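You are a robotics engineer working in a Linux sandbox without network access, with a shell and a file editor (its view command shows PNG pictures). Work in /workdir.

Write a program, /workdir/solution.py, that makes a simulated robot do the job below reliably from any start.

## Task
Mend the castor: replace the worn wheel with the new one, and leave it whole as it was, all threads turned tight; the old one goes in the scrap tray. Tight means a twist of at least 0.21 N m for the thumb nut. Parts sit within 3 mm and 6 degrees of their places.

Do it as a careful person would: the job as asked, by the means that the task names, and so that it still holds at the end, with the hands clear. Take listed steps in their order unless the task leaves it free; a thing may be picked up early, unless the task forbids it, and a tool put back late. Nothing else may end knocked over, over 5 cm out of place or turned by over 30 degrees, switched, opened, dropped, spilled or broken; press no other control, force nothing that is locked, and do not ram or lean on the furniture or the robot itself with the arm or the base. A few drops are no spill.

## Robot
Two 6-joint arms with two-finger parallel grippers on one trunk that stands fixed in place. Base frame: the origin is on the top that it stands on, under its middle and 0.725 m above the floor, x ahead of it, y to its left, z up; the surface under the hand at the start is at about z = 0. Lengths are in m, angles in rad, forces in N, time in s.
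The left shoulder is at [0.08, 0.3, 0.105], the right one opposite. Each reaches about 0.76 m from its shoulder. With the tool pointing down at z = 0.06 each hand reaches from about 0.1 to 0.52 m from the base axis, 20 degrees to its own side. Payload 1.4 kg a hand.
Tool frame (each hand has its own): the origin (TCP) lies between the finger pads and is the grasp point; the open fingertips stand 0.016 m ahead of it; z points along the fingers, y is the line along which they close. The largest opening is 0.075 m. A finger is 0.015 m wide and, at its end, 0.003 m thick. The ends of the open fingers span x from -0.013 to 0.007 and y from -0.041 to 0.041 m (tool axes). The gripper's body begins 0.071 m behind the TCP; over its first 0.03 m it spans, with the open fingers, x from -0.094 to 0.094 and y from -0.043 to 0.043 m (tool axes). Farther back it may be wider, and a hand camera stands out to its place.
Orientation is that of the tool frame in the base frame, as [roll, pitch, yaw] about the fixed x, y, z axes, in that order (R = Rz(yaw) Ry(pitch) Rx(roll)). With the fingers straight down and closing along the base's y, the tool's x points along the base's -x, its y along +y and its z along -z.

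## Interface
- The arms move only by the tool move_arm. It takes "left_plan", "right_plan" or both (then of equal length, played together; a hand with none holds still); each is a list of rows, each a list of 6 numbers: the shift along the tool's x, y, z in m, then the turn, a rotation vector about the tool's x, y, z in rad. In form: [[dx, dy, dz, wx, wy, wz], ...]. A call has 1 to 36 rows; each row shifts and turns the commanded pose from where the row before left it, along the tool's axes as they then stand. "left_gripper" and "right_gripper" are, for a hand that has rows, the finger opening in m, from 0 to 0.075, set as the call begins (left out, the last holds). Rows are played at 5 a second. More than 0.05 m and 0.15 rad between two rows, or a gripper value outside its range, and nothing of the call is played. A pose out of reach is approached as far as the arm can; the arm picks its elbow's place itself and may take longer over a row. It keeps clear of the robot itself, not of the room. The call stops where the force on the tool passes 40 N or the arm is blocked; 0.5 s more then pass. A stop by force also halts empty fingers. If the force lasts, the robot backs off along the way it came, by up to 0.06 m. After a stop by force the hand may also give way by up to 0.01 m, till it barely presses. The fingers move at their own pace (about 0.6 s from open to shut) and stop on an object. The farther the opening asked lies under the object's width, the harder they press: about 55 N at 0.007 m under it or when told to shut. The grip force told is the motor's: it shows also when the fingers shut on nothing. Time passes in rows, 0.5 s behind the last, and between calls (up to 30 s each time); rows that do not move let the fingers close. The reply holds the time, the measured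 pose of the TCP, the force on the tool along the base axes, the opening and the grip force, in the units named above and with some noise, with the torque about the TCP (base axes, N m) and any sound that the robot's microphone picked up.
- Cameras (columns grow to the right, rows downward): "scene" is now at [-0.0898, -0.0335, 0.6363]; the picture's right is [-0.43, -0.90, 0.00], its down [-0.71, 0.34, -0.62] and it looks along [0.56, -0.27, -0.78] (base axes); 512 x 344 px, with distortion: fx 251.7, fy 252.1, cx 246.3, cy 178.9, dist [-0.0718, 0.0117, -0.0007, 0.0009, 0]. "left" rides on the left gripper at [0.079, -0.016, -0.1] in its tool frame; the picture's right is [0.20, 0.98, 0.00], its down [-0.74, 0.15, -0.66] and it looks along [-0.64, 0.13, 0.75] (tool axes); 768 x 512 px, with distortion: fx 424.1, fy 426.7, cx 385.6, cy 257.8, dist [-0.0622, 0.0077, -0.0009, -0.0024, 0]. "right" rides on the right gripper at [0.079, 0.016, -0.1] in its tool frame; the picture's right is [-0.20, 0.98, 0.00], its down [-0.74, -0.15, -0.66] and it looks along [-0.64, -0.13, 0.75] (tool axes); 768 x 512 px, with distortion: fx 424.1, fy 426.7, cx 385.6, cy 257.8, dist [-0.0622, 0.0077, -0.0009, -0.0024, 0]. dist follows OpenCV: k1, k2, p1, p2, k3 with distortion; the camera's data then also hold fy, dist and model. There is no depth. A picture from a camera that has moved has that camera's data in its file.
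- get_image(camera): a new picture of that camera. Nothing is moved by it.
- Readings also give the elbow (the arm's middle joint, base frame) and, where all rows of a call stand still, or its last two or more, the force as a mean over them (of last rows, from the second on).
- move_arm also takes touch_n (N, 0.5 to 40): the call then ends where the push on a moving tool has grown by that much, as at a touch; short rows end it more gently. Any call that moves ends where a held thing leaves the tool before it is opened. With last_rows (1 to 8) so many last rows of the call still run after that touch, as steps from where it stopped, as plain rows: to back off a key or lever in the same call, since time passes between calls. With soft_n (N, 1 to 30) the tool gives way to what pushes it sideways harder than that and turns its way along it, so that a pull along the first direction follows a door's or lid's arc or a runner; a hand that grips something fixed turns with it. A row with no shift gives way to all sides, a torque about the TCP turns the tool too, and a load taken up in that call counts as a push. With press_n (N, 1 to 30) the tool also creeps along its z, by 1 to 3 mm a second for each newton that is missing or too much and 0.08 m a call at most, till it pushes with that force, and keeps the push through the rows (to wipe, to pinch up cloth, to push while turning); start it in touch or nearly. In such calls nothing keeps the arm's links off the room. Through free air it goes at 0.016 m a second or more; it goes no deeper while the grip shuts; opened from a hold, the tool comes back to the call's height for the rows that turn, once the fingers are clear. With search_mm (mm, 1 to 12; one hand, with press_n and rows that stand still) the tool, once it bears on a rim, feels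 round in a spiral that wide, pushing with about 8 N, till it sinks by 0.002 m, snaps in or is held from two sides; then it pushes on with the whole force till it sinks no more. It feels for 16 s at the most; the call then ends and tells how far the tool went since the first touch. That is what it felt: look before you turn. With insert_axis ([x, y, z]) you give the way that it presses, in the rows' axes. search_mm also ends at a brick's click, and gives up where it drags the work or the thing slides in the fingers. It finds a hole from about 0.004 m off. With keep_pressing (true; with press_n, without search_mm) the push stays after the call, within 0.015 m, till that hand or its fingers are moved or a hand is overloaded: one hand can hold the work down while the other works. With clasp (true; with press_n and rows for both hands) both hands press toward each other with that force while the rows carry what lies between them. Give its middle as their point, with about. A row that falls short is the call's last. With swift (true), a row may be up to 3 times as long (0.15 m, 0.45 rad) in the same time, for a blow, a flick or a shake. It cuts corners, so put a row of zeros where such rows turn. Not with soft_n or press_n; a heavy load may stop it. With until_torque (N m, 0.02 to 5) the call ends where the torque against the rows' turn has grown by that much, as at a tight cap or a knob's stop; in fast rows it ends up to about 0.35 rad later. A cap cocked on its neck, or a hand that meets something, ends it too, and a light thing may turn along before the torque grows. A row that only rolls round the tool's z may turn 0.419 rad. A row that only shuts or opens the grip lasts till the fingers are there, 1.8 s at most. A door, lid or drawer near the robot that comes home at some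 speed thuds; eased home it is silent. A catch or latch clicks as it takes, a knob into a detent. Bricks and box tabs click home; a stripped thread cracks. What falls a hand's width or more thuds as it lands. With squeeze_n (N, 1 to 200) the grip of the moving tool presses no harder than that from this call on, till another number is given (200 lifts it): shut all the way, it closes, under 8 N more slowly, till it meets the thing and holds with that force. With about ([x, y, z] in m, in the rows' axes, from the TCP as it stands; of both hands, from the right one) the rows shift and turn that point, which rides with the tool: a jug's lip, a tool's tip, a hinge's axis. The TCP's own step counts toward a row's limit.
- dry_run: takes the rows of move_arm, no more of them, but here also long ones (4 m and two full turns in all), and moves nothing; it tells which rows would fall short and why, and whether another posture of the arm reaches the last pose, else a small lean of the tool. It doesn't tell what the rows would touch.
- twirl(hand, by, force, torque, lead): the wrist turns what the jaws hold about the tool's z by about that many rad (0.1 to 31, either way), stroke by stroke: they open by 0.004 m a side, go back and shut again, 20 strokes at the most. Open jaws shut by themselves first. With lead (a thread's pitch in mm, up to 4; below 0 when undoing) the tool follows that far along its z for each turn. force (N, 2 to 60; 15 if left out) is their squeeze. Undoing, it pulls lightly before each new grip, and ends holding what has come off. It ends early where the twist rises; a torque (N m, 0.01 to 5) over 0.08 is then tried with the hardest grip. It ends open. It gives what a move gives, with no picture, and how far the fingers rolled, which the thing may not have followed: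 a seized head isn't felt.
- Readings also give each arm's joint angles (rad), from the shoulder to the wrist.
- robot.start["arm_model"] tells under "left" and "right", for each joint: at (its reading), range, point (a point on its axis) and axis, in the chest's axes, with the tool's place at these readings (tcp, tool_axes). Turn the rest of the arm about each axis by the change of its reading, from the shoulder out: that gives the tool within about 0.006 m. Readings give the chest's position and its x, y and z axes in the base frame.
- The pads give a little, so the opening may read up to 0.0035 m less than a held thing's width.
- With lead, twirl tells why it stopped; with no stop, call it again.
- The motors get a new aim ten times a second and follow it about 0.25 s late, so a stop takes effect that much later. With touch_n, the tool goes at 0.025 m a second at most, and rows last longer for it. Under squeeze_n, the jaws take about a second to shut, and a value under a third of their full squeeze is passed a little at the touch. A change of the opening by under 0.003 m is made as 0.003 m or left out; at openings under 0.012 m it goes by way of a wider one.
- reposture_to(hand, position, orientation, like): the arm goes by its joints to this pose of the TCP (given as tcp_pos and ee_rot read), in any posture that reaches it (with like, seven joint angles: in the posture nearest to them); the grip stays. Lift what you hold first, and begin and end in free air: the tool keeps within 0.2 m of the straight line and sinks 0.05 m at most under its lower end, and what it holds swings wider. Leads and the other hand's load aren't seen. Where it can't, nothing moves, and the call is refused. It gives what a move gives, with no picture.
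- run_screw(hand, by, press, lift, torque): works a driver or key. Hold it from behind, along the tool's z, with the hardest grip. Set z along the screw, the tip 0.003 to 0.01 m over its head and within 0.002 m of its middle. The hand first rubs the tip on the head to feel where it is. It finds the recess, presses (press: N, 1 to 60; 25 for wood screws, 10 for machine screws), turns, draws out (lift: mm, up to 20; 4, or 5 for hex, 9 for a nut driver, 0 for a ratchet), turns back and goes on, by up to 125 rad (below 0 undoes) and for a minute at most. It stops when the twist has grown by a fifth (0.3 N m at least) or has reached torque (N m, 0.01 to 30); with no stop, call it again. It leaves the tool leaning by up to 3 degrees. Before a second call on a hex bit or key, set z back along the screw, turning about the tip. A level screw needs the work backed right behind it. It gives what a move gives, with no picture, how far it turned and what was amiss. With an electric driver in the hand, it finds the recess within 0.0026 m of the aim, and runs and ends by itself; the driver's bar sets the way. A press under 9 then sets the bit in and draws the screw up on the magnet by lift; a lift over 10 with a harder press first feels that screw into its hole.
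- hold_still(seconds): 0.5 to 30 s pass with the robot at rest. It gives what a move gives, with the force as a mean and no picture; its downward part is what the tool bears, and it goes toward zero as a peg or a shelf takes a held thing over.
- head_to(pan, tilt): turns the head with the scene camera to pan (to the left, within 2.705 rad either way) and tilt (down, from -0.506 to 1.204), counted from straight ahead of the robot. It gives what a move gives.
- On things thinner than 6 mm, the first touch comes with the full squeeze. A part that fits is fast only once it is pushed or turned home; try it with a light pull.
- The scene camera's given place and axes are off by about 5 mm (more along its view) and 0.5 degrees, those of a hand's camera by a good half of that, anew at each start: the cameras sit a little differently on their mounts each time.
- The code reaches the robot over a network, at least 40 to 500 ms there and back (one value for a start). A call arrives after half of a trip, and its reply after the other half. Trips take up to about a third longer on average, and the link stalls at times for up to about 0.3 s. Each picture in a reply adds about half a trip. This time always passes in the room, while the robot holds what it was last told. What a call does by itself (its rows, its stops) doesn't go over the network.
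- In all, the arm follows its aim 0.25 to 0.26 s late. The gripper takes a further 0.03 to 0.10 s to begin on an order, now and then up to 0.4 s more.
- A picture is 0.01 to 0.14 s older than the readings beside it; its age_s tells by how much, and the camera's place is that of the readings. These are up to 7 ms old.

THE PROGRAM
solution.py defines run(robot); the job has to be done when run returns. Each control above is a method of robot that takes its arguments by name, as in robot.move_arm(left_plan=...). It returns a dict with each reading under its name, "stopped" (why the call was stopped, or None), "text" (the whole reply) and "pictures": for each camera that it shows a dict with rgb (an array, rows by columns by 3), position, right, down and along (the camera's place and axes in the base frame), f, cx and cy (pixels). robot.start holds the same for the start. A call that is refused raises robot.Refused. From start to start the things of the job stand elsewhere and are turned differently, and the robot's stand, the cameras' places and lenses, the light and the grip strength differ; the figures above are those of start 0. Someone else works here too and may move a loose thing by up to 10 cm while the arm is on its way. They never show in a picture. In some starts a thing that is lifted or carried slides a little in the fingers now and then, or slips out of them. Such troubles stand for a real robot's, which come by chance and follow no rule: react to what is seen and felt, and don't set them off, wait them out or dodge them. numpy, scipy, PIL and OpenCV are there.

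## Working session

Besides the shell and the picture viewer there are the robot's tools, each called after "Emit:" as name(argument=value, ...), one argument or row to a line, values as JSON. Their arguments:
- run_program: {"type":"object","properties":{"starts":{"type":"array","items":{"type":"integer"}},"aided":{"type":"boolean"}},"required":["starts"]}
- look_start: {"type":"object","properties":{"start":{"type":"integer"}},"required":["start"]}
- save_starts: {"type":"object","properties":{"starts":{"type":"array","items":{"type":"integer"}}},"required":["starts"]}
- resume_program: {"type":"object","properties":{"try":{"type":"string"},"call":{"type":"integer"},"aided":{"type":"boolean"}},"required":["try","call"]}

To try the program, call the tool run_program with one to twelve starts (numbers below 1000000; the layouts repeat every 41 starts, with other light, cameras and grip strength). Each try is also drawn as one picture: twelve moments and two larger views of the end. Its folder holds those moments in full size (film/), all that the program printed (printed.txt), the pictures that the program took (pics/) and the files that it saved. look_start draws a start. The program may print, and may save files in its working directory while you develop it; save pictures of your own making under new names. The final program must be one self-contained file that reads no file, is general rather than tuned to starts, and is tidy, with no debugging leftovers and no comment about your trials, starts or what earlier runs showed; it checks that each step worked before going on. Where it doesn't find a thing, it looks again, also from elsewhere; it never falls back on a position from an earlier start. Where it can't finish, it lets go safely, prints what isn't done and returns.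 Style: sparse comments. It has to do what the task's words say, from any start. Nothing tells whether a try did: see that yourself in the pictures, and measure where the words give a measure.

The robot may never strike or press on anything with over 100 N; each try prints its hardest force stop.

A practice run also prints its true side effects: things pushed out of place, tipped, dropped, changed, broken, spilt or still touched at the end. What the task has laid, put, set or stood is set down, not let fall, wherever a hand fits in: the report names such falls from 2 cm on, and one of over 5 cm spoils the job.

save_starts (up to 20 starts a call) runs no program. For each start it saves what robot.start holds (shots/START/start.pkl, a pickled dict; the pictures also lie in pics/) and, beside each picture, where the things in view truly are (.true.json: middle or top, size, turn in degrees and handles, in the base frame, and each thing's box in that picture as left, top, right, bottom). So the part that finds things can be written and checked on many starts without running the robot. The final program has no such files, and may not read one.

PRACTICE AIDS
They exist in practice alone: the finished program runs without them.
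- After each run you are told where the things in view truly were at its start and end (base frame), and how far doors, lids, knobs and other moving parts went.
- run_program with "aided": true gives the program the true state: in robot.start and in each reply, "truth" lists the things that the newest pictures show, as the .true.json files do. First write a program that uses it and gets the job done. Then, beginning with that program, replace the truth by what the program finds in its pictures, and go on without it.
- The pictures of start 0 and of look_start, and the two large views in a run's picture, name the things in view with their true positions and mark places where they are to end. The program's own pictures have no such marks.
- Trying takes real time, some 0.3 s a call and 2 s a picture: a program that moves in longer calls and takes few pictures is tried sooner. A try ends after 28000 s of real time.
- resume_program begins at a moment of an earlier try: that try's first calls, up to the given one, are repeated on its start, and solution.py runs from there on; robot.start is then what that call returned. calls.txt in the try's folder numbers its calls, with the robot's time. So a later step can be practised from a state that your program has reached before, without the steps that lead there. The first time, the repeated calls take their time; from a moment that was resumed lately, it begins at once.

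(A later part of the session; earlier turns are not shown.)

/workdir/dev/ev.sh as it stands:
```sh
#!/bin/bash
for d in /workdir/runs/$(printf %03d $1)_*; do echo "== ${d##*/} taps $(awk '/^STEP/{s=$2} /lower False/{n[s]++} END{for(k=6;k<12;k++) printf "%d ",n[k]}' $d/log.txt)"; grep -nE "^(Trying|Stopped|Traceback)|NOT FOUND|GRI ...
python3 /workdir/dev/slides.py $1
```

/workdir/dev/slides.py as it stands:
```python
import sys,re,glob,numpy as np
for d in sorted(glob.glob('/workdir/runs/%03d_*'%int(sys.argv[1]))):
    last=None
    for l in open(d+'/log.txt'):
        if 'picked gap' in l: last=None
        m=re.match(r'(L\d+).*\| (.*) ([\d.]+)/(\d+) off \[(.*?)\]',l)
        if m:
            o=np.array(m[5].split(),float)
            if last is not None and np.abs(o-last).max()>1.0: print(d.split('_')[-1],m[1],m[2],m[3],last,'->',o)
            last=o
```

Emit:
run_program(
  starts=[79,65,47,113,99,100,101,102,103,104,105,106],
  aided=true,
)

```text
start 79: the program ran to its end; ended at 1162 s after 716 calls; force stops 0; side effects: none; picture: runs/032_start79/film.png
truly, at the start (base frame, m): new wheel middle [0.204, 0.343, 0.031], turned -175.0 degrees; side plate middle [0.25, -0.109, 0.099], turned -90.0 degrees; thumb nut middle [0.25, -0.153, 0.111], turned -90.0 degrees; thumb nut middle [0.25, -0.065, 0.111], turned -90.0 degrees; yellow axle cap middle [0.25, -0.065, 0.126], turned -90.0 degrees; worn wheel middle [0.25, -0.065, 0.059], turned -90.0 degrees; scrap tray top [0.26, -0.4, 0.013], turned -90.0 degrees; castor leaflet middle [0.505, -0.166, 0.133], turned -90.0 degrees; scrap tray middle [0.26, -0.4, 0.023], turned -90.0 degrees; castor fork in its holder middle [0.25, -0.128, 0.068], turned -90.0 degrees; repair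 board middle [0.27, -0.065, 0.005], turned -90.0 degrees; yut throwing stick middle [0.38, 0.632, 0.046], turned -90.0 degrees; yut throwing stick middle [0.38, 0.664, 0.046], turned -90.0 degrees; game tray middle [0.38, 0.68, 0.05], turned -180.0 degrees; yut throwing stick middle [0.38, 0.696, 0.046], turned -90.0 degrees; yut throwing stick middle [0.38, 0.728, 0.046], turned -90.0 degrees
truly, at the end (base frame, m): new wheel middle [0.25, -0.065, 0.059], turned -178.0 degrees; side plate middle [0.25, -0.11, 0.099], turned -90.0 degrees; thumb nut middle [0.25, -0.153, 0.111], turned 40.0 degrees; thumb nut middle [0.25, -0.065, 0.111], turned 7.0 degrees; yellow axle cap middle [0.25, -0.065, 0.126], turned -92.0 degrees; worn wheel middle [0.26, -0.401, 0.035], turned -168.0 degrees; scrap tray top [0.26, -0.4, 0.013], turned -90.0 degrees; scrap tray middle [0.26, -0.4, 0.023], turned -90.0 degrees; castor fork in its holder middle [0.25, -0.128, 0.068], turned -90.0 degrees; repair board middle [0.27, -0.065, 0.005], turned -90.0 degrees; ginger sweet carton back flap middle [0.315, -0.695, 0.215], turned to 106.0 degrees (shut 0.0, open 108.0); castor leaflet middle [0.505, -0.166, 0.133], turned -90.0 degrees; yut throwing stick middle [0.38, 0.632, 0.046], turned -90.0 degrees; yut throwing stick middle [0.38, 0.664, 0.046], turned -90.0 degrees; game tray middle [0.38, 0.68, 0.05], turned -180.0 degrees; yut throwing stick middle [0.38, 0.696, 0.046], turned -90.0 degrees
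truly, parts that move: ginger sweet carton back flap turns from 0 (shut) to 108 (open) degrees: 106 at the start, 106 to 106 on the way, 106 at the end
The castor has its new wheel, and the worn one is in the scrap tray.

start 65: the program ran to its end; ended at 1126 s after 706 calls; force stops 0; side effects: none; picture: runs/032_start65/film.png
truly, at the start (base frame, m): new wheel middle [0.263, 0.031, 0.031], turned 98.0 degrees; side plate middle [0.3, -0.159, 0.099], turned -90.0 degrees; thumb nut middle [0.3, -0.203, 0.111], turned -90.0 degrees; thumb nut middle [0.3, -0.115, 0.111], turned -90.0 degrees; yellow axle cap middle [0.3, -0.115, 0.126], turned -90.0 degrees; worn wheel middle [0.3, -0.115, 0.059], turned -90.0 degrees; castor fork in its holder middle [0.3, -0.178, 0.068], turned -90.0 degrees; scrap tray middle [0.31, -0.45, 0.023], turned -90.0 degrees; repair board middle [0.32, -0.115, 0.005], turned -90.0 degrees; castor leaflet middle [0.608, -0.172, 0.133], turned -83.0 degrees; yut throwing stick middle [0.43, 0.582, 0.046], turned -90.0 degrees; yut throwing stick middle [0.43, 0.614, 0.046], turned -90.0 degrees; game tray middle [0.43, 0.63, 0.05], turned -180.0 degrees; yut throwing stick middle [0.43, 0.678, 0.046], turned -90.0 degrees; new year envelope middle [0.65, 0.65, 0.036], its own corners [[0.597, 0.564, 0.035], [0.687, 0.556, 0.035], [0.703, 0.736, 0.035], [0.613, 0.744, 0.035]], 100% lying open
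truly, at the end (base frame, m): new wheel middle [0.299, -0.116, 0.059], turned 78.0 degrees; white spacer middle [0.299, -0.115, 0.087], turned -90.0 degrees; side plate middle [0.299, -0.159, 0.099], turned -90.0 degrees; thumb nut middle [0.3, -0.203, 0.111], turned -53.0 degrees; thumb nut middle [0.3, -0.115, 0.111], turned -169.0 degrees; yellow axle cap middle [0.3, -0.115, 0.126], turned -87.0 degrees; worn wheel middle [0.309, -0.449, 0.035], turned -156.0 degrees; scrap tray top [0.31, -0.45, 0.013], turned -90.0 degrees; scrap tray middle [0.31, -0.45, 0.023], turned -90.0 degrees; castor fork in its holder middle [0.3, -0.178, 0.068], turned -90.0 degrees; repair board middle [0.32, -0.115, 0.005], turned -90.0 degrees; game tray middle [0.43, 0.63, 0.05], turned -180.0 degrees; yut throwing stick middle [0.43, 0.646, 0.046], turned -90.0 degrees; yut throwing stick middle [0.43, 0.678, 0.046], turned -90.0 degrees; castor leaflet middle [0.608, -0.172, 0.133], turned -83.0 degrees; ginger sweet carton back flap middle [0.365, -0.745, 0.215], turned to 106.0 degrees (shut 0.0, open 108.0)
truly, parts that move: ginger sweet carton back flap turns from 0 (shut) to 108 (open) degrees: 106 at the start, 106 to 106 on the way, 106 at the end
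Trying again: the rear nut slipped out of the fingers.
The castor has its new wheel, and the worn one is in the scrap tray.

start 47: the program ran to its end; ended at 1158 s after 737 calls; force stops 0; side effects: none; picture: runs/032_start47/film.png
truly, at the start (base frame, m): new wheel middle [0.283, 0.561, 0.028], turned 88.0 degrees; side plate middle [0.3, 0.041, 0.099], turned -90.0 degrees; thumb nut middle [0.3, -0.003, 0.111], turned -90.0 degrees; thumb nut middle [0.3, 0.085, 0.111], turned -90.0 degrees; yellow axle cap middle [0.3, 0.085, 0.126], turned -90.0 degrees; worn wheel middle [0.3, 0.085, 0.059], turned -90.0 degrees; scrap tray top [0.31, -0.25, 0.013], turned -90.0 degrees; scrap tray middle [0.31, -0.25, 0.023], turned -90.0 degrees; repair board middle [0.32, 0.085, 0.005], turned -90.0 degrees; castor leaflet middle [0.572, 0.074, 0.133], turned -89.0 degrees; castor fork in its holder middle [0.3, 0.022, 0.068], turned -90.0 degrees; mackerel tin middle [0.67, -0.65, 0.115], turned -10.0 degrees
truly, at the end (base frame, m): new wheel middle [0.3, 0.086, 0.059], turned -3.0 degrees; side plate middle [0.301, 0.042, 0.099], turned -90.0 degrees; thumb nut middle [0.3, -0.003, 0.111], turned 37.0 degrees; thumb nut middle [0.3, 0.085, 0.111], turned 95.0 degrees; yellow axle cap middle [0.3, 0.085, 0.126], turned -90.0 degrees; worn wheel middle [0.311, -0.251, 0.035], turned -137.0 degrees; scrap tray top [0.31, -0.25, 0.013], turned -90.0 degrees; scrap tray middle [0.31, -0.25, 0.023], turned -90.0 degrees; ginger sweet carton back flap middle [0.365, -0.545, 0.215], turned to 106.0 degrees (shut 0.0, open 108.0); repair board middle [0.32, 0.085, 0.005], turned -90.0 degrees; ginger sweet carton left flap middle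 [0.274, -0.68, 0.216], turned to 100.0 degrees (shut 0.0, open 108.0); ginger sweet bag middle [0.364, -0.682, 0.132], turned 0.0 degrees; ginger sweet carton middle [0.365, -0.68, 0.125], turned 0.0 degrees; castor fork in its holder middle [0.3, 0.023, 0.068], turned -90.0 degrees; castor leaflet middle [0.572, 0.074, 0.133], turned -89.0 degrees
truly, parts that move: ginger sweet carton back flap turns from 0 (shut) to 108 (open) degrees: 106 at the start, 106 to 106 on the way, 106 at the end; ginger sweet carton right flap turns from 0 (shut) to 108 (open) degrees: 98 at the start, 98 to 98 on the way, 98 at the end; ginger sweet carton left flap turns from 0 (shut) to 108 (open) degrees: 100 at the start, 100 to 100 on the way, 100 at the end
The castor has its new wheel, and the worn one is in the scrap tray.

start 113: the program ran to its end; ended at 1256 s after 901 calls; force stops 0; side effects: none; picture: runs/032_start113/film.png
truly, at the start (base frame, m): new wheel middle [0.28, 0.358, 0.028], turned -105.0 degrees; side plate middle [0.3, -0.159, 0.099], turned -90.0 degrees; thumb nut middle [0.3, -0.203, 0.111], turned -90.0 degrees; thumb nut middle [0.3, -0.115, 0.111], turned -90.0 degrees; yellow axle cap middle [0.3, -0.115, 0.126], turned -90.0 degrees; worn wheel middle [0.3, -0.115, 0.059], turned -90.0 degrees; castor fork in its holder middle [0.3, -0.178, 0.068], turned -90.0 degrees; scrap tray middle [0.31, -0.45, 0.023], turned -90.0 degrees; repair board middle [0.32, -0.115, 0.005], turned -90.0 degrees; castor leaflet middle [0.58, -0.083, 0.133], turned -82.0 degrees; yut throwing stick middle [0.43, 0.582, 0.046], turned -90.0 degrees; yut throwing stick middle [0.43, 0.614, 0.046], turned -90.0 degrees; game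 tray middle [0.43, 0.63, 0.05], turned -180.0 degrees; yut throwing stick middle [0.43, 0.646, 0.046], turned -90.0 degrees; yut throwing stick middle [0.43, 0.678, 0.046], turned -90.0 degrees; new year envelope middle [0.65, 0.65, 0.036], its own corners [[0.597, 0.564, 0.035], [0.687, 0.556, 0.035], [0.703, 0.736, 0.035], [0.613, 0.744, 0.035]], 100% lying open
truly, at the end (base frame, m): new wheel middle [0.3, -0.116, 0.059], turned 177.0 degrees; white spacer middle [0.3, -0.115, 0.087], turned -113.0 degrees; side plate middle [0.3, -0.16, 0.099], turned -90.0 degrees; thumb nut middle [0.3, -0.203, 0.111], turned 35.0 degrees; thumb nut middle [0.3, -0.115, 0.111], turned -141.0 degrees; yellow axle cap middle [0.3, -0.115, 0.126], turned -86.0 degrees; worn wheel middle [0.309, -0.45, 0.035], turned -156.0 degrees; scrap tray top [0.31, -0.45, 0.013], turned -90.0 degrees; scrap tray middle [0.31, -0.45, 0.023], turned -90.0 degrees; castor fork in its holder middle [0.3, -0.178, 0.068], turned -90.0 degrees; repair board middle [0.32, -0.115, 0.005], turned -90.0 degrees; yut throwing stick middle [0.43, 0.582, 0.046], turned -90.0 degrees; yut throwing stick middle [0.43, 0.614, 0.046], turned -90.0 degrees; game tray middle [0.43, 0.63, 0.05], turned -180.0 degrees; yut throwing stick middle [0.43, 0.646, 0.046], turned -90.0 degrees; yut throwing stick middle [0.43, 0.678, 0.046], turned -90.0 degrees
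truly, parts that move: ginger sweet carton back flap turns from 0 (shut) to 108 (open) degrees: 106 at the start, 106 to 106 on the way, 106 at the end; ginger sweet carton left flap turns from 0 (shut) to 108 (open) degrees: 100 at the start, 100 to 100 on the way, 100 at the end
Trying again: the new wheel does not go on.
The castor has its new wheel, and the worn one is in the scrap tray.

start 99: the program ran to its end; ended at 1186 s after 735 calls; force stops 0; side effects: none; picture: runs/032_start99/film.png
truly, at the start (base frame, m): new wheel middle [0.305, 0.372, 0.031], turned 41.0 degrees; side plate middle [0.3, -0.109, 0.099], turned -90.0 degrees; thumb nut middle [0.3, -0.153, 0.111], turned -90.0 degrees; thumb nut middle [0.3, -0.065, 0.111], turned -90.0 degrees; yellow axle cap middle [0.3, -0.065, 0.126], turned -90.0 degrees; worn wheel middle [0.3, -0.065, 0.059], turned -90.0 degrees; scrap tray top [0.31, -0.4, 0.013], turned -90.0 degrees; scrap tray middle [0.31, -0.4, 0.023], turned -90.0 degrees; castor fork in its holder middle [0.3, -0.128, 0.068], turned -90.0 degrees; repair board middle [0.32, -0.065, 0.005], turned -90.0 degrees; castor leaflet middle [0.585, -0.03, 0.133], turned -81.0 degrees; yut throwing stick middle [0.43, 0.632, 0.046], turned -90.0 degrees; yut throwing stick middle [0.43, 0.664, 0.046], turned -90.0 degrees; game tray middle [0.43, 0.68, 0.05], turned -180.0 degrees; yut throwing stick middle [0.43, 0.696, 0.046], turned -90.0 degrees; ginger sweet carton back flap middle [0.365, -0.695, 0.215], turned to 106.0 degrees (shut 0.0, open 108.0)
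truly, at the end (base frame, m): new wheel middle [0.3, -0.065, 0.059], turned -33.0 degrees; side plate middle [0.299, -0.11, 0.099], turned -90.0 degrees; thumb nut middle [0.3, -0.153, 0.111], turned 34.0 degrees; thumb nut middle [0.3, -0.065, 0.111], turned 46.0 degrees; yellow axle cap middle [0.3, -0.065, 0.126], turned -100.0 degrees; worn wheel middle [0.309, -0.397, 0.035], turned -157.0 degrees; scrap tray top [0.31, -0.4, 0.013], turned -90.0 degrees; scrap tray middle [0.31, -0.4, 0.023], turned -90.0 degrees; castor fork in its holder middle [0.3, -0.128, 0.068], turned -90.0 degrees; repair board middle [0.32, -0.065, 0.005], turned -90.0 degrees; ginger sweet carton back flap middle [0.365, -0.695, 0.215], turned to 106.0 degrees (shut 0.0, open 108.0); yut throwing stick middle [0.43, 0.632, 0.046], turned -90.0 degrees; yut throwing stick middle [0.43, 0.664, 0.046], turned -90.0 degrees; game tray middle [0.43, 0.68, 0.05], turned -180.0 degrees; yut throwing stick middle [0.43, 0.696, 0.046], turned -90.0 degrees
truly, parts that move: ginger sweet carton back flap turns from 0 (shut) to 108 (open) degrees: 106 at the start, 106 to 106 on the way, 106 at the end; ginger sweet carton left flap turns from 0 (shut) to 108 (open) degrees: 100 at the start, 100 to 100 on the way, 100 at the end
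Trying again: the cap slipped out of the fingers.
The castor has its new wheel, and the worn one is in the scrap tray.

start 100: the program ran to its end; ended at 1119 s after 729 calls; force stops 0; side effects: none; picture: runs/032_start100/film.png
truly, at the start (base frame, m): new wheel middle [0.231, 0.458, 0.028], turned 0.0 degrees; side plate middle [0.3, -0.059, 0.099], turned -90.0 degrees; thumb nut middle [0.3, -0.103, 0.111], turned -90.0 degrees; thumb nut middle [0.3, -0.015, 0.111], turned -90.0 degrees; yellow axle cap middle [0.3, -0.015, 0.126], turned -90.0 degrees; worn wheel middle [0.3, -0.015, 0.059], turned -90.0 degrees; scrap tray top [0.31, -0.35, 0.013], turned -90.0 degrees; scrap tray middle [0.31, -0.35, 0.023], turned -90.0 degrees; castor fork in its holder middle [0.3, -0.078, 0.068], turned -90.0 degrees; repair board middle [0.32, -0.015, 0.005], turned -90.0 degrees; castor leaflet middle [0.594, -0.03, 0.133], turned -98.0 degrees; ginger sweet carton back flap middle [0.365, -0.645, 0.215], turned to 106.0 degrees (shut 0.0, open 108.0); yut throwing stick middle [0.43, 0.682, 0.046], turned -90.0 degrees; yut throwing stick middle [0.43, 0.714, 0.046], turned -90.0 degrees; game tray middle [0.43, 0.73, 0.05], turned -180.0 degrees
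truly, at the end (base frame, m): new wheel middle [0.3, -0.015, 0.059], turned -93.0 degrees; side plate middle [0.3, -0.06, 0.099], turned -90.0 degrees; thumb nut middle [0.3, -0.103, 0.111], turned 40.0 degrees; thumb nut middle [0.3, -0.015, 0.111], turned 86.0 degrees; yellow axle cap middle [0.3, -0.015, 0.126], turned -118.0 degrees; worn wheel middle [0.312, -0.35, 0.035], turned -151.0 degrees; scrap tray top [0.31, -0.35, 0.013], turned -90.0 degrees; scrap tray middle [0.31, -0.35, 0.023], turned -90.0 degrees; castor fork in its holder middle [0.3, -0.078, 0.068], turned -90.0 degrees; ginger sweet carton back flap middle [0.365, -0.645, 0.215], turned to 106.0 degrees (shut 0.0, open 108.0); repair board middle [0.32, -0.015, 0.005], turned -90.0 degrees; yut throwing stick middle [0.43, 0.682, 0.046], turned -90.0 degrees; ginger sweet carton left flap middle [0.274, -0.78, 0.216], turned to 100.0 degrees (shut 0.0, open 108.0); yut throwing stick middle [0.43, 0.714, 0.046], turned -90.0 degrees
truly, parts that move: ginger sweet carton back flap turns from 0 (shut) to 108 (open) degrees: 106 at the start, 106 to 106 on the way, 106 at the end; ginger sweet carton left flap turns from 0 (shut) to 108 (open) degrees: 100 at the start, 100 to 100 on the way, 100 at the end
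The castor has its new wheel, and the worn one is in the scrap tray.

start 101: the program ran to its end; ended at 1109 s after 717 calls; force stops 0; side effects: none; picture: runs/032_start101/film.png
truly, at the start (base frame, m): new wheel middle [0.23, 0.044, 0.031], turned -65.0 degrees; side plate middle [0.3, -0.159, 0.099], turned -90.0 degrees; thumb nut middle [0.3, -0.203, 0.111], turned -90.0 degrees; thumb nut middle [0.3, -0.115, 0.111], turned -90.0 degrees; yellow axle cap middle [0.3, -0.115, 0.126], turned -90.0 degrees; worn wheel middle [0.3, -0.115, 0.059], turned -90.0 degrees; castor fork in its holder middle [0.3, -0.178, 0.068], turned -90.0 degrees; scrap tray middle [0.31, -0.45, 0.023], turned -90.0 degrees; repair board middle [0.32, -0.115, 0.005], turned -90.0 degrees; castor leaflet middle [0.598, -0.169, 0.133], turned -87.0 degrees; yut throwing stick middle [0.43, 0.582, 0.046], turned -90.0 degrees; yut throwing stick middle [0.43, 0.614, 0.046], turned -90.0 degrees; game tray middle [0.43, 0.63, 0.05], turned -180.0 degrees; yut throwing stick middle [0.43, 0.646, 0.046], turned -90.0 degrees; yut throwing stick middle [0.43, 0.678, 0.046], turned -90.0 degrees; new year envelope middle [0.65, 0.65, 0.036], its own corners [[0.597, 0.564, 0.035], [0.687, 0.556, 0.035], [0.703, 0.736, 0.035], [0.613, 0.744, 0.035]], 100% lying open
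truly, at the end (base frame, m): new wheel middle [0.3, -0.116, 0.059], turned -92.0 degrees; white spacer middle [0.3, -0.116, 0.087], turned -88.0 degrees; side plate middle [0.3, -0.159, 0.099], turned -90.0 degrees; thumb nut middle [0.3, -0.203, 0.111], turned 16.0 degrees; thumb nut middle [0.3, -0.115, 0.111], turned 37.0 degrees; yellow axle cap middle [0.3, -0.115, 0.126], turned -86.0 degrees; worn wheel middle [0.308, -0.45, 0.035], turned -157.0 degrees; scrap tray top [0.31, -0.45, 0.013], turned -90.0 degrees; scrap tray middle [0.31, -0.45, 0.023], turned -90.0 degrees; castor fork in its holder middle [0.3, -0.178, 0.068], turned -90.0 degrees; repair board middle [0.32, -0.115, 0.005], turned -90.0 degrees; yut throwing stick middle [0.43, 0.614, 0.046], turned -90.0 degrees; game tray middle [0.43, 0.63, 0.05], turned -180.0 degrees; yut throwing stick middle [0.43, 0.646, 0.046], turned -90.0 degrees; yut throwing stick middle [0.43, 0.678, 0.046], turned -90.0 degrees; castor leaflet middle [0.598, -0.169, 0.133], turned -87.0 degrees
truly, parts that move: ginger sweet carton back flap turns from 0 (shut) to 108 (open) degrees: 106 at the start, 106 to 106 on the way, 106 at the end
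The castor has its new wheel, and the worn one is in the scrap tray.

start 102: the program ran to its end; ended at 1124 s after 714 calls; force stops 0; side effects: none; picture: runs/032_start102/film.png
truly, at the start (base frame, m): new wheel middle [0.263, 0.388, 0.031], turned -151.0 degrees; side plate middle [0.3, -0.059, 0.099], turned -90.0 degrees; thumb nut middle [0.3, -0.103, 0.111], turned -90.0 degrees; thumb nut middle [0.3, -0.015, 0.111], turned -90.0 degrees; yellow axle cap middle [0.3, -0.015, 0.126], turned -90.0 degrees; worn wheel middle [0.3, -0.015, 0.059], turned -90.0 degrees; scrap tray top [0.31, -0.35, 0.013], turned -90.0 degrees; scrap tray middle [0.31, -0.35, 0.023], turned -90.0 degrees; castor fork in its holder middle [0.3, -0.078, 0.068], turned -90.0 degrees; castor leaflet middle [0.573, -0.054, 0.133], turned -85.0 degrees; repair board middle [0.32, -0.015, 0.005], turned -90.0 degrees; ginger sweet carton back flap middle [0.365, -0.645, 0.215], turned to 106.0 degrees (shut 0.0, open 108.0); yut throwing stick middle [0.43, 0.682, 0.046], turned -90.0 degrees; yut throwing stick middle [0.43, 0.714, 0.046], turned -90.0 degrees; game tray middle [0.43, 0.73, 0.05], turned -180.0 degrees
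truly, at the end (base frame, m): new wheel middle [0.3, -0.015, 0.059], turned 133.0 degrees; side plate middle [0.3, -0.06, 0.099], turned -90.0 degrees; thumb nut middle [0.3, -0.103, 0.111], turned 42.0 degrees; thumb nut middle [0.3, -0.015, 0.111], turned 29.0 degrees; yellow axle cap middle [0.3, -0.015, 0.126], turned -118.0 degrees; worn wheel middle [0.307, -0.352, 0.035], turned -150.0 degrees; scrap tray top [0.31, -0.35, 0.013], turned -90.0 degrees; scrap tray middle [0.31, -0.35, 0.023], turned -90.0 degrees; castor fork in its holder middle [0.3, -0.078, 0.068], turned -90.0 degrees; ginger sweet carton back flap middle [0.365, -0.645, 0.215], turned to 106.0 degrees (shut 0.0, open 108.0); repair board middle [0.32, -0.015, 0.005], turned -90.0 degrees; yut throwing stick middle [0.43, 0.682, 0.046], turned -90.0 degrees; ginger sweet carton left flap middle [0.274, -0.78, 0.216], turned to 100.0 degrees (shut 0.0, open 108.0)
truly, parts that move: ginger sweet carton back flap turns from 0 (shut) to 108 (open) degrees: 106 at the start, 106 to 106 on the way, 106 at the end; ginger sweet carton left flap turns from 0 (shut) to 108 (open) degrees: 100 at the start, 100 to 100 on the way, 100 at the end
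The castor has its new wheel, and the worn one is in the scrap tray.

start 103: the program ran to its end; ended at 203 s after 66 calls; force stops 0; side effects: none; picture: runs/032_start103/film.png
truly, at the start (base frame, m): new wheel middle [0.196, 0.38, 0.029], turned -113.0 degrees; side plate middle [0.3, 0.041, 0.099], turned -90.0 degrees; thumb nut middle [0.3, -0.003, 0.111], turned -90.0 degrees; thumb nut middle [0.3, 0.085, 0.111], turned -90.0 degrees; yellow axle cap middle [0.3, 0.085, 0.126], turned -90.0 degrees; worn wheel middle [0.3, 0.085, 0.059], turned -90.0 degrees; scrap tray top [0.31, -0.25, 0.013], turned -90.0 degrees; scrap tray middle [0.31, -0.25, 0.023], turned -90.0 degrees; repair board middle [0.32, 0.085, 0.005], turned -90.0 degrees; castor leaflet middle [0.573, 0.058, 0.133], turned -93.0 degrees; castor fork in its holder middle [0.3, 0.022, 0.068], turned -90.0 degrees; mackerel tin middle [0.67, -0.65, 0.115], turned -10.0 degrees
truly, at the end (base frame, m): new wheel middle [0.196, 0.38, 0.029], turned -113.0 degrees; side plate middle [0.3, 0.041, 0.099], turned -90.0 degrees; thumb nut middle [0.3, -0.003, 0.111], turned -90.0 degrees; thumb nut middle [0.3, 0.085, 0.111], turned -90.0 degrees; yellow axle cap middle [0.3, 0.085, 0.126], turned -90.0 degrees; worn wheel middle [0.3, 0.085, 0.059], turned -90.0 degrees; scrap tray top [0.31, -0.25, 0.013], turned -90.0 degrees; scrap tray middle [0.31, -0.25, 0.023], turned -90.0 degrees; ginger sweet carton back flap middle [0.365, -0.545, 0.215], turned to 106.0 degrees (shut 0.0, open 108.0); repair board middle [0.32, 0.085, 0.005], turned -90.0 degrees; ginger sweet carton left flap middle [0.274, -0.68, 0.216], turned to 100.0 degrees (shut 0.0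, open 108.0); ginger sweet carton middle [0.365, -0.68, 0.125], turned 0.0 degrees; castor fork in its holder middle [0.3, 0.022, 0.068], turned -90.0 degrees
truly, parts that move: ginger sweet carton back flap turns from 0 (shut) to 108 (open) degrees: 106 at the start, 106 to 106 on the way, 106 at the end; ginger sweet carton right flap turns from 0 (shut) to 108 (open) degrees: 98 at the start, 98 to 98 on the way, 98 at the end; ginger sweet carton left flap turns from 0 (shut) to 108 (open) degrees: 100 at the start, 100 to 100 on the way, 100 at the end
Stopped: the new wheel was not found. Not done: remove the cap, remove the axle nut, remove the rear nut, remove the side plate, remove the spacer, scrap the worn wheel, fit the new wheel, fit the spacer, fit the side plate, fit the rear nut, fit the axle nut, fit the cap, check the worn wheel.

start 104: the program ran to its end; ended at 1216 s after 782 calls; force stops 0; side effects: none; picture: runs/032_start104/film.png
truly, at the start (base frame, m): new wheel middle [0.232, 0.397, 0.031], turned -179.0 degrees; side plate middle [0.25, -0.009, 0.099], turned -90.0 degrees; thumb nut middle [0.25, -0.053, 0.111], turned -90.0 degrees; thumb nut middle [0.25, 0.035, 0.111], turned -90.0 degrees; yellow axle cap middle [0.25, 0.035, 0.126], turned -90.0 degrees; worn wheel middle [0.25, 0.035, 0.059], turned -90.0 degrees; scrap tray top [0.26, -0.3, 0.013], turned -90.0 degrees; scrap tray middle [0.26, -0.3, 0.023], turned -90.0 degrees; castor leaflet middle [0.505, 0.019, 0.133], turned -89.0 degrees; castor fork in its holder middle [0.25, -0.028, 0.068], turned -90.0 degrees; repair board middle [0.27, 0.035, 0.005], turned -90.0 degrees; ginger sweet carton back flap middle [0.315, -0.595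, 0.215], turned to 106.0 degrees (shut 0.0, open 108.0); ginger sweet carton middle [0.315, -0.73, 0.125], turned 0.0 degrees; yut throwing stick middle [0.38, 0.732, 0.046], turned -90.0 degrees
truly, at the end (base frame, m): new wheel middle [0.25, 0.035, 0.059], turned 109.0 degrees; side plate middle [0.249, -0.009, 0.099], turned -90.0 degrees; thumb nut middle [0.25, -0.053, 0.111], turned -112.0 degrees; thumb nut middle [0.25, 0.035, 0.111], turned 37.0 degrees; yellow axle cap middle [0.25, 0.035, 0.126], turned -88.0 degrees; worn wheel middle [0.261, -0.301, 0.035], turned -152.0 degrees; scrap tray top [0.26, -0.3, 0.013], turned -90.0 degrees; scrap tray middle [0.26, -0.3, 0.023], turned -90.0 degrees; ginger sweet carton back flap middle [0.315, -0.595, 0.215], turned to 106.0 degrees (shut 0.0, open 108.0); castor fork in its holder middle [0.25, -0.028, 0.068], turned -90.0 degrees; repair board middle [0.27, 0.035, 0.005], turned -90.0 degrees; ginger sweet bag middle [0.314, -0.732, 0.132], turned 0.0 degrees; ginger sweet carton middle [0.315, -0.73, 0.125], turned 0.0 degrees; yut throwing stick middle [0.38, 0.732, 0.046], turned -90.0 degrees; castor leaflet middle [0.505, 0.019, 0.133], turned -89.0 degrees
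truly, parts that move: ginger sweet carton back flap turns from 0 (shut) to 108 (open) degrees: 106 at the start, 106 to 106 on the way, 106 at the end; ginger sweet carton right flap turns from 0 (shut) to 108 (open) degrees: 98 at the start, 98 to 98 on the way, 98 at the end
The castor has its new wheel, and the worn one is in the scrap tray.

start 105: the program ran to its end; ended at 1347 s after 961 calls; force stops 0; side effects: none; picture: runs/032_start105/film.png
truly, at the start (base frame, m): new wheel middle [0.246, 0.391, 0.031], turned -125.0 degrees; side plate middle [0.3, -0.059, 0.099], turned -90.0 degrees; thumb nut middle [0.3, -0.103, 0.111], turned -90.0 degrees; thumb nut middle [0.3, -0.015, 0.111], turned -90.0 degrees; yellow axle cap middle [0.3, -0.015, 0.126], turned -90.0 degrees; worn wheel middle [0.3, -0.015, 0.059], turned -90.0 degrees; scrap tray top [0.31, -0.35, 0.013], turned -90.0 degrees; scrap tray middle [0.31, -0.35, 0.023], turned -90.0 degrees; castor fork in its holder middle [0.3, -0.078, 0.068], turned -90.0 degrees; castor leaflet middle [0.587, 0.078, 0.133], turned -93.0 degrees; repair board middle [0.32, -0.015, 0.005], turned -90.0 degrees; yut throwing stick middle [0.43, 0.682, 0.046], turned -90.0 degrees; yut throwing stick middle [0.43, 0.714, 0.046], turned -90.0 degrees; game tray middle [0.43, 0.73, 0.05], turned -180.0 degrees
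truly, at the end (base frame, m): new wheel middle [0.3, -0.015, 0.059], turned 99.0 degrees; side plate middle [0.3, -0.059, 0.099], turned -90.0 degrees; thumb nut middle [0.3, -0.103, 0.111], turned 43.0 degrees; thumb nut middle [0.301, -0.015, 0.111], turned -72.0 degrees; yellow axle cap middle [0.301, -0.015, 0.126], turned -119.0 degrees; worn wheel middle [0.309, -0.363, 0.035], turned -153.0 degrees; scrap tray top [0.31, -0.35, 0.013], turned -90.0 degrees; scrap tray middle [0.31, -0.35, 0.023], turned -90.0 degrees; castor fork in its holder middle [0.3, -0.077, 0.068], turned -90.0 degrees; ginger sweet carton back flap middle [0.365, -0.645, 0.215], turned to 106.0 degrees (shut 0.0, open 108.0); repair board middle [0.32, -0.015, 0.005], turned -90.0 degrees; yut throwing stick middle [0.43, 0.682, 0.046], turned -90.0 degrees; ginger sweet carton left flap middle [0.274, -0.78, 0.216], turned to 100.0 degrees (shut 0.0, open 108.0); yut throwing stick middle [0.43, 0.714, 0.046], turned -90.0 degrees
truly, parts that move: ginger sweet carton back flap turns from 0 (shut) to 108 (open) degrees: 106 at the start, 106 to 106 on the way, 106 at the end; ginger sweet carton right flap turns from 0 (shut) to 108 (open) degrees: 98 at the start, 98 to 98 on the way, 98 at the end; ginger sweet carton left flap turns from 0 (shut) to 108 (open) degrees: 100 at the start, 100 to 100 on the way, 100 at the end
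Trying again: the new wheel does not go on.
The castor has its new wheel, and the worn one is in the scrap tray.

start 106: the program ran to its end; ended at 1069 s after 711 calls; force stops 0; side effects: none; picture: runs/032_start106/film.png
truly, at the start (base frame, m): new wheel middle [0.263, 0.031, 0.031], turned 98.0 degrees; side plate middle [0.3, -0.159, 0.099], turned -90.0 degrees; thumb nut middle [0.3, -0.203, 0.111], turned -90.0 degrees; thumb nut middle [0.3, -0.115, 0.111], turned -90.0 degrees; yellow axle cap middle [0.3, -0.115, 0.126], turned -90.0 degrees; worn wheel middle [0.3, -0.115, 0.059], turned -90.0 degrees; castor fork in its holder middle [0.3, -0.178, 0.068], turned -90.0 degrees; scrap tray middle [0.31, -0.45, 0.023], turned -90.0 degrees; repair board middle [0.32, -0.115, 0.005], turned -90.0 degrees; castor leaflet middle [0.608, -0.172, 0.133], turned -83.0 degrees; yut throwing stick middle [0.43, 0.582, 0.046], turned -90.0 degrees; yut throwing stick middle [0.43, 0.614, 0.046], turned -90.0 degrees; game tray middle [0.43, 0.63, 0.05], turned -180.0 degrees; new year envelope middle [0.65, 0.65, 0.036], its own corners [[0.597, 0.564, 0.035], [0.687, 0.556, 0.035], [0.703, 0.736, 0.035], [0.613, 0.744, 0.035]], 100% lying open
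truly, at the end (base frame, m): new wheel middle [0.3, -0.115, 0.059], turned 78.0 degrees; white spacer middle [0.3, -0.116, 0.087], turned -84.0 degrees; side plate middle [0.299, -0.159, 0.099], turned -90.0 degrees; thumb nut middle [0.3, -0.203, 0.111], turned 37.0 degrees; thumb nut middle [0.3, -0.115, 0.111], turned 29.0 degrees; yellow axle cap middle [0.3, -0.115, 0.126], turned -87.0 degrees; worn wheel middle [0.309, -0.45, 0.035], turned -157.0 degrees; scrap tray top [0.31, -0.45, 0.013], turned -90.0 degrees; scrap tray middle [0.31, -0.45, 0.023], turned -90.0 degrees; castor fork in its holder middle [0.3, -0.178, 0.068], turned -90.0 degrees; repair board middle [0.32, -0.115, 0.005], turned -90.0 degrees; yut throwing stick middle [0.43, 0.614, 0.046], turned -90.0 degrees; game tray middle [0.43, 0.63, 0.05], turned -180.0 degrees; yut throwing stick middle [0.43, 0.646, 0.046], turned -90.0 degrees; yut throwing stick middle [0.43, 0.678, 0.046], turned -90.0 degrees; castor leaflet middle [0.608, -0.172, 0.133], turned -83.0 degrees
truly, parts that move: ginger sweet carton back flap turns from 0 (shut) to 108 (open) degrees: 106 at the start, 106 to 106 on the way, 106 at the end
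The castor has its new wheel, and the worn one is in the scrap tray.
```

```bash
cd /workdir; dev/ev.sh 32
```

```text
== 032_start100 taps 2 1 1 1 1 1 
== 032_start101 taps 1 1 1 1 1 1 
192:  loc   rear nut NOT FOUND
== 032_start102 taps 2 1 1 1 1 1 
== 032_start103 taps 0 0 0 0 0 0 
7:  loc   new wheel NOT FOUND
8:  search   new wheel NOT FOUND
10:  loc   new wheel NOT FOUND
11:  search   new wheel NOT FOUND
13:  loc   new wheel NOT FOUND
14:  search   new wheel NOT FOUND
16:  loc   new wheel NOT FOUND
17:  search   new wheel NOT FOUND
19:  loc   new wheel NOT FOUND
20:  search   new wheel NOT FOUND
22:  loc   new wheel NOT FOUND
23:  search   new wheel NOT FOUND
== 032_start104 taps 5 1 1 1 1 1 
122:  loc   new wheel NOT FOUND
123:  search   new wheel NOT FOUND
125:  loc   new wheel NOT FOUND
== 032_start105 taps 24 1 1 1 1 1 
114:  loc   worn wheel NOT FOUND
187:Trying again: the new wheel does not go on.
281:  loc   side plate NOT FOUND
295:   GRIP gap 0.038
== 032_start106 taps 1 2 1 1 1 1 
== 032_start113 taps 17 3 1 1 1 1 
121:  loc   new wheel NOT FOUND
184:Trying again: the new wheel does not go on.
228:  loc   spacer NOT FOUND
== 032_start47 taps 2 1 1 1 1 1 
7:  loc   new wheel NOT FOUND
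8:  search   new wheel NOT FOUND
184:   GRIP gap 0.0418
== 032_start65 taps 1 1 1 1 1 1 
59:Trying again: the rear nut slipped out of the fingers.
68:  loc   rear nut NOT FOUND
69:  search   rear nut NOT FOUND
71:  loc   rear nut NOT FOUND
== 032_start79 taps 2 1 1 1 1 1 
== 032_start99 taps 2 1 1 1 2 1 
267:Trying again: the cap slipped out of the fingers.
start106 L30 side plate 0.76 [-0.9  0.  16.9] -> [-0.5  0.  21.4]
start106 L61 side plate 0.73 [-0.3  0.  17.1] -> [ 0.1  0.2 20.5]
start79 L79 axle nut 0.60 [ 1.7  0.  17.6] -> [ 1.2 -0.1 18.9]
start99 L47 new wheel 0.87 [ 9.9  0.  47.9] -> [12.1 -0.1 54.8]
```

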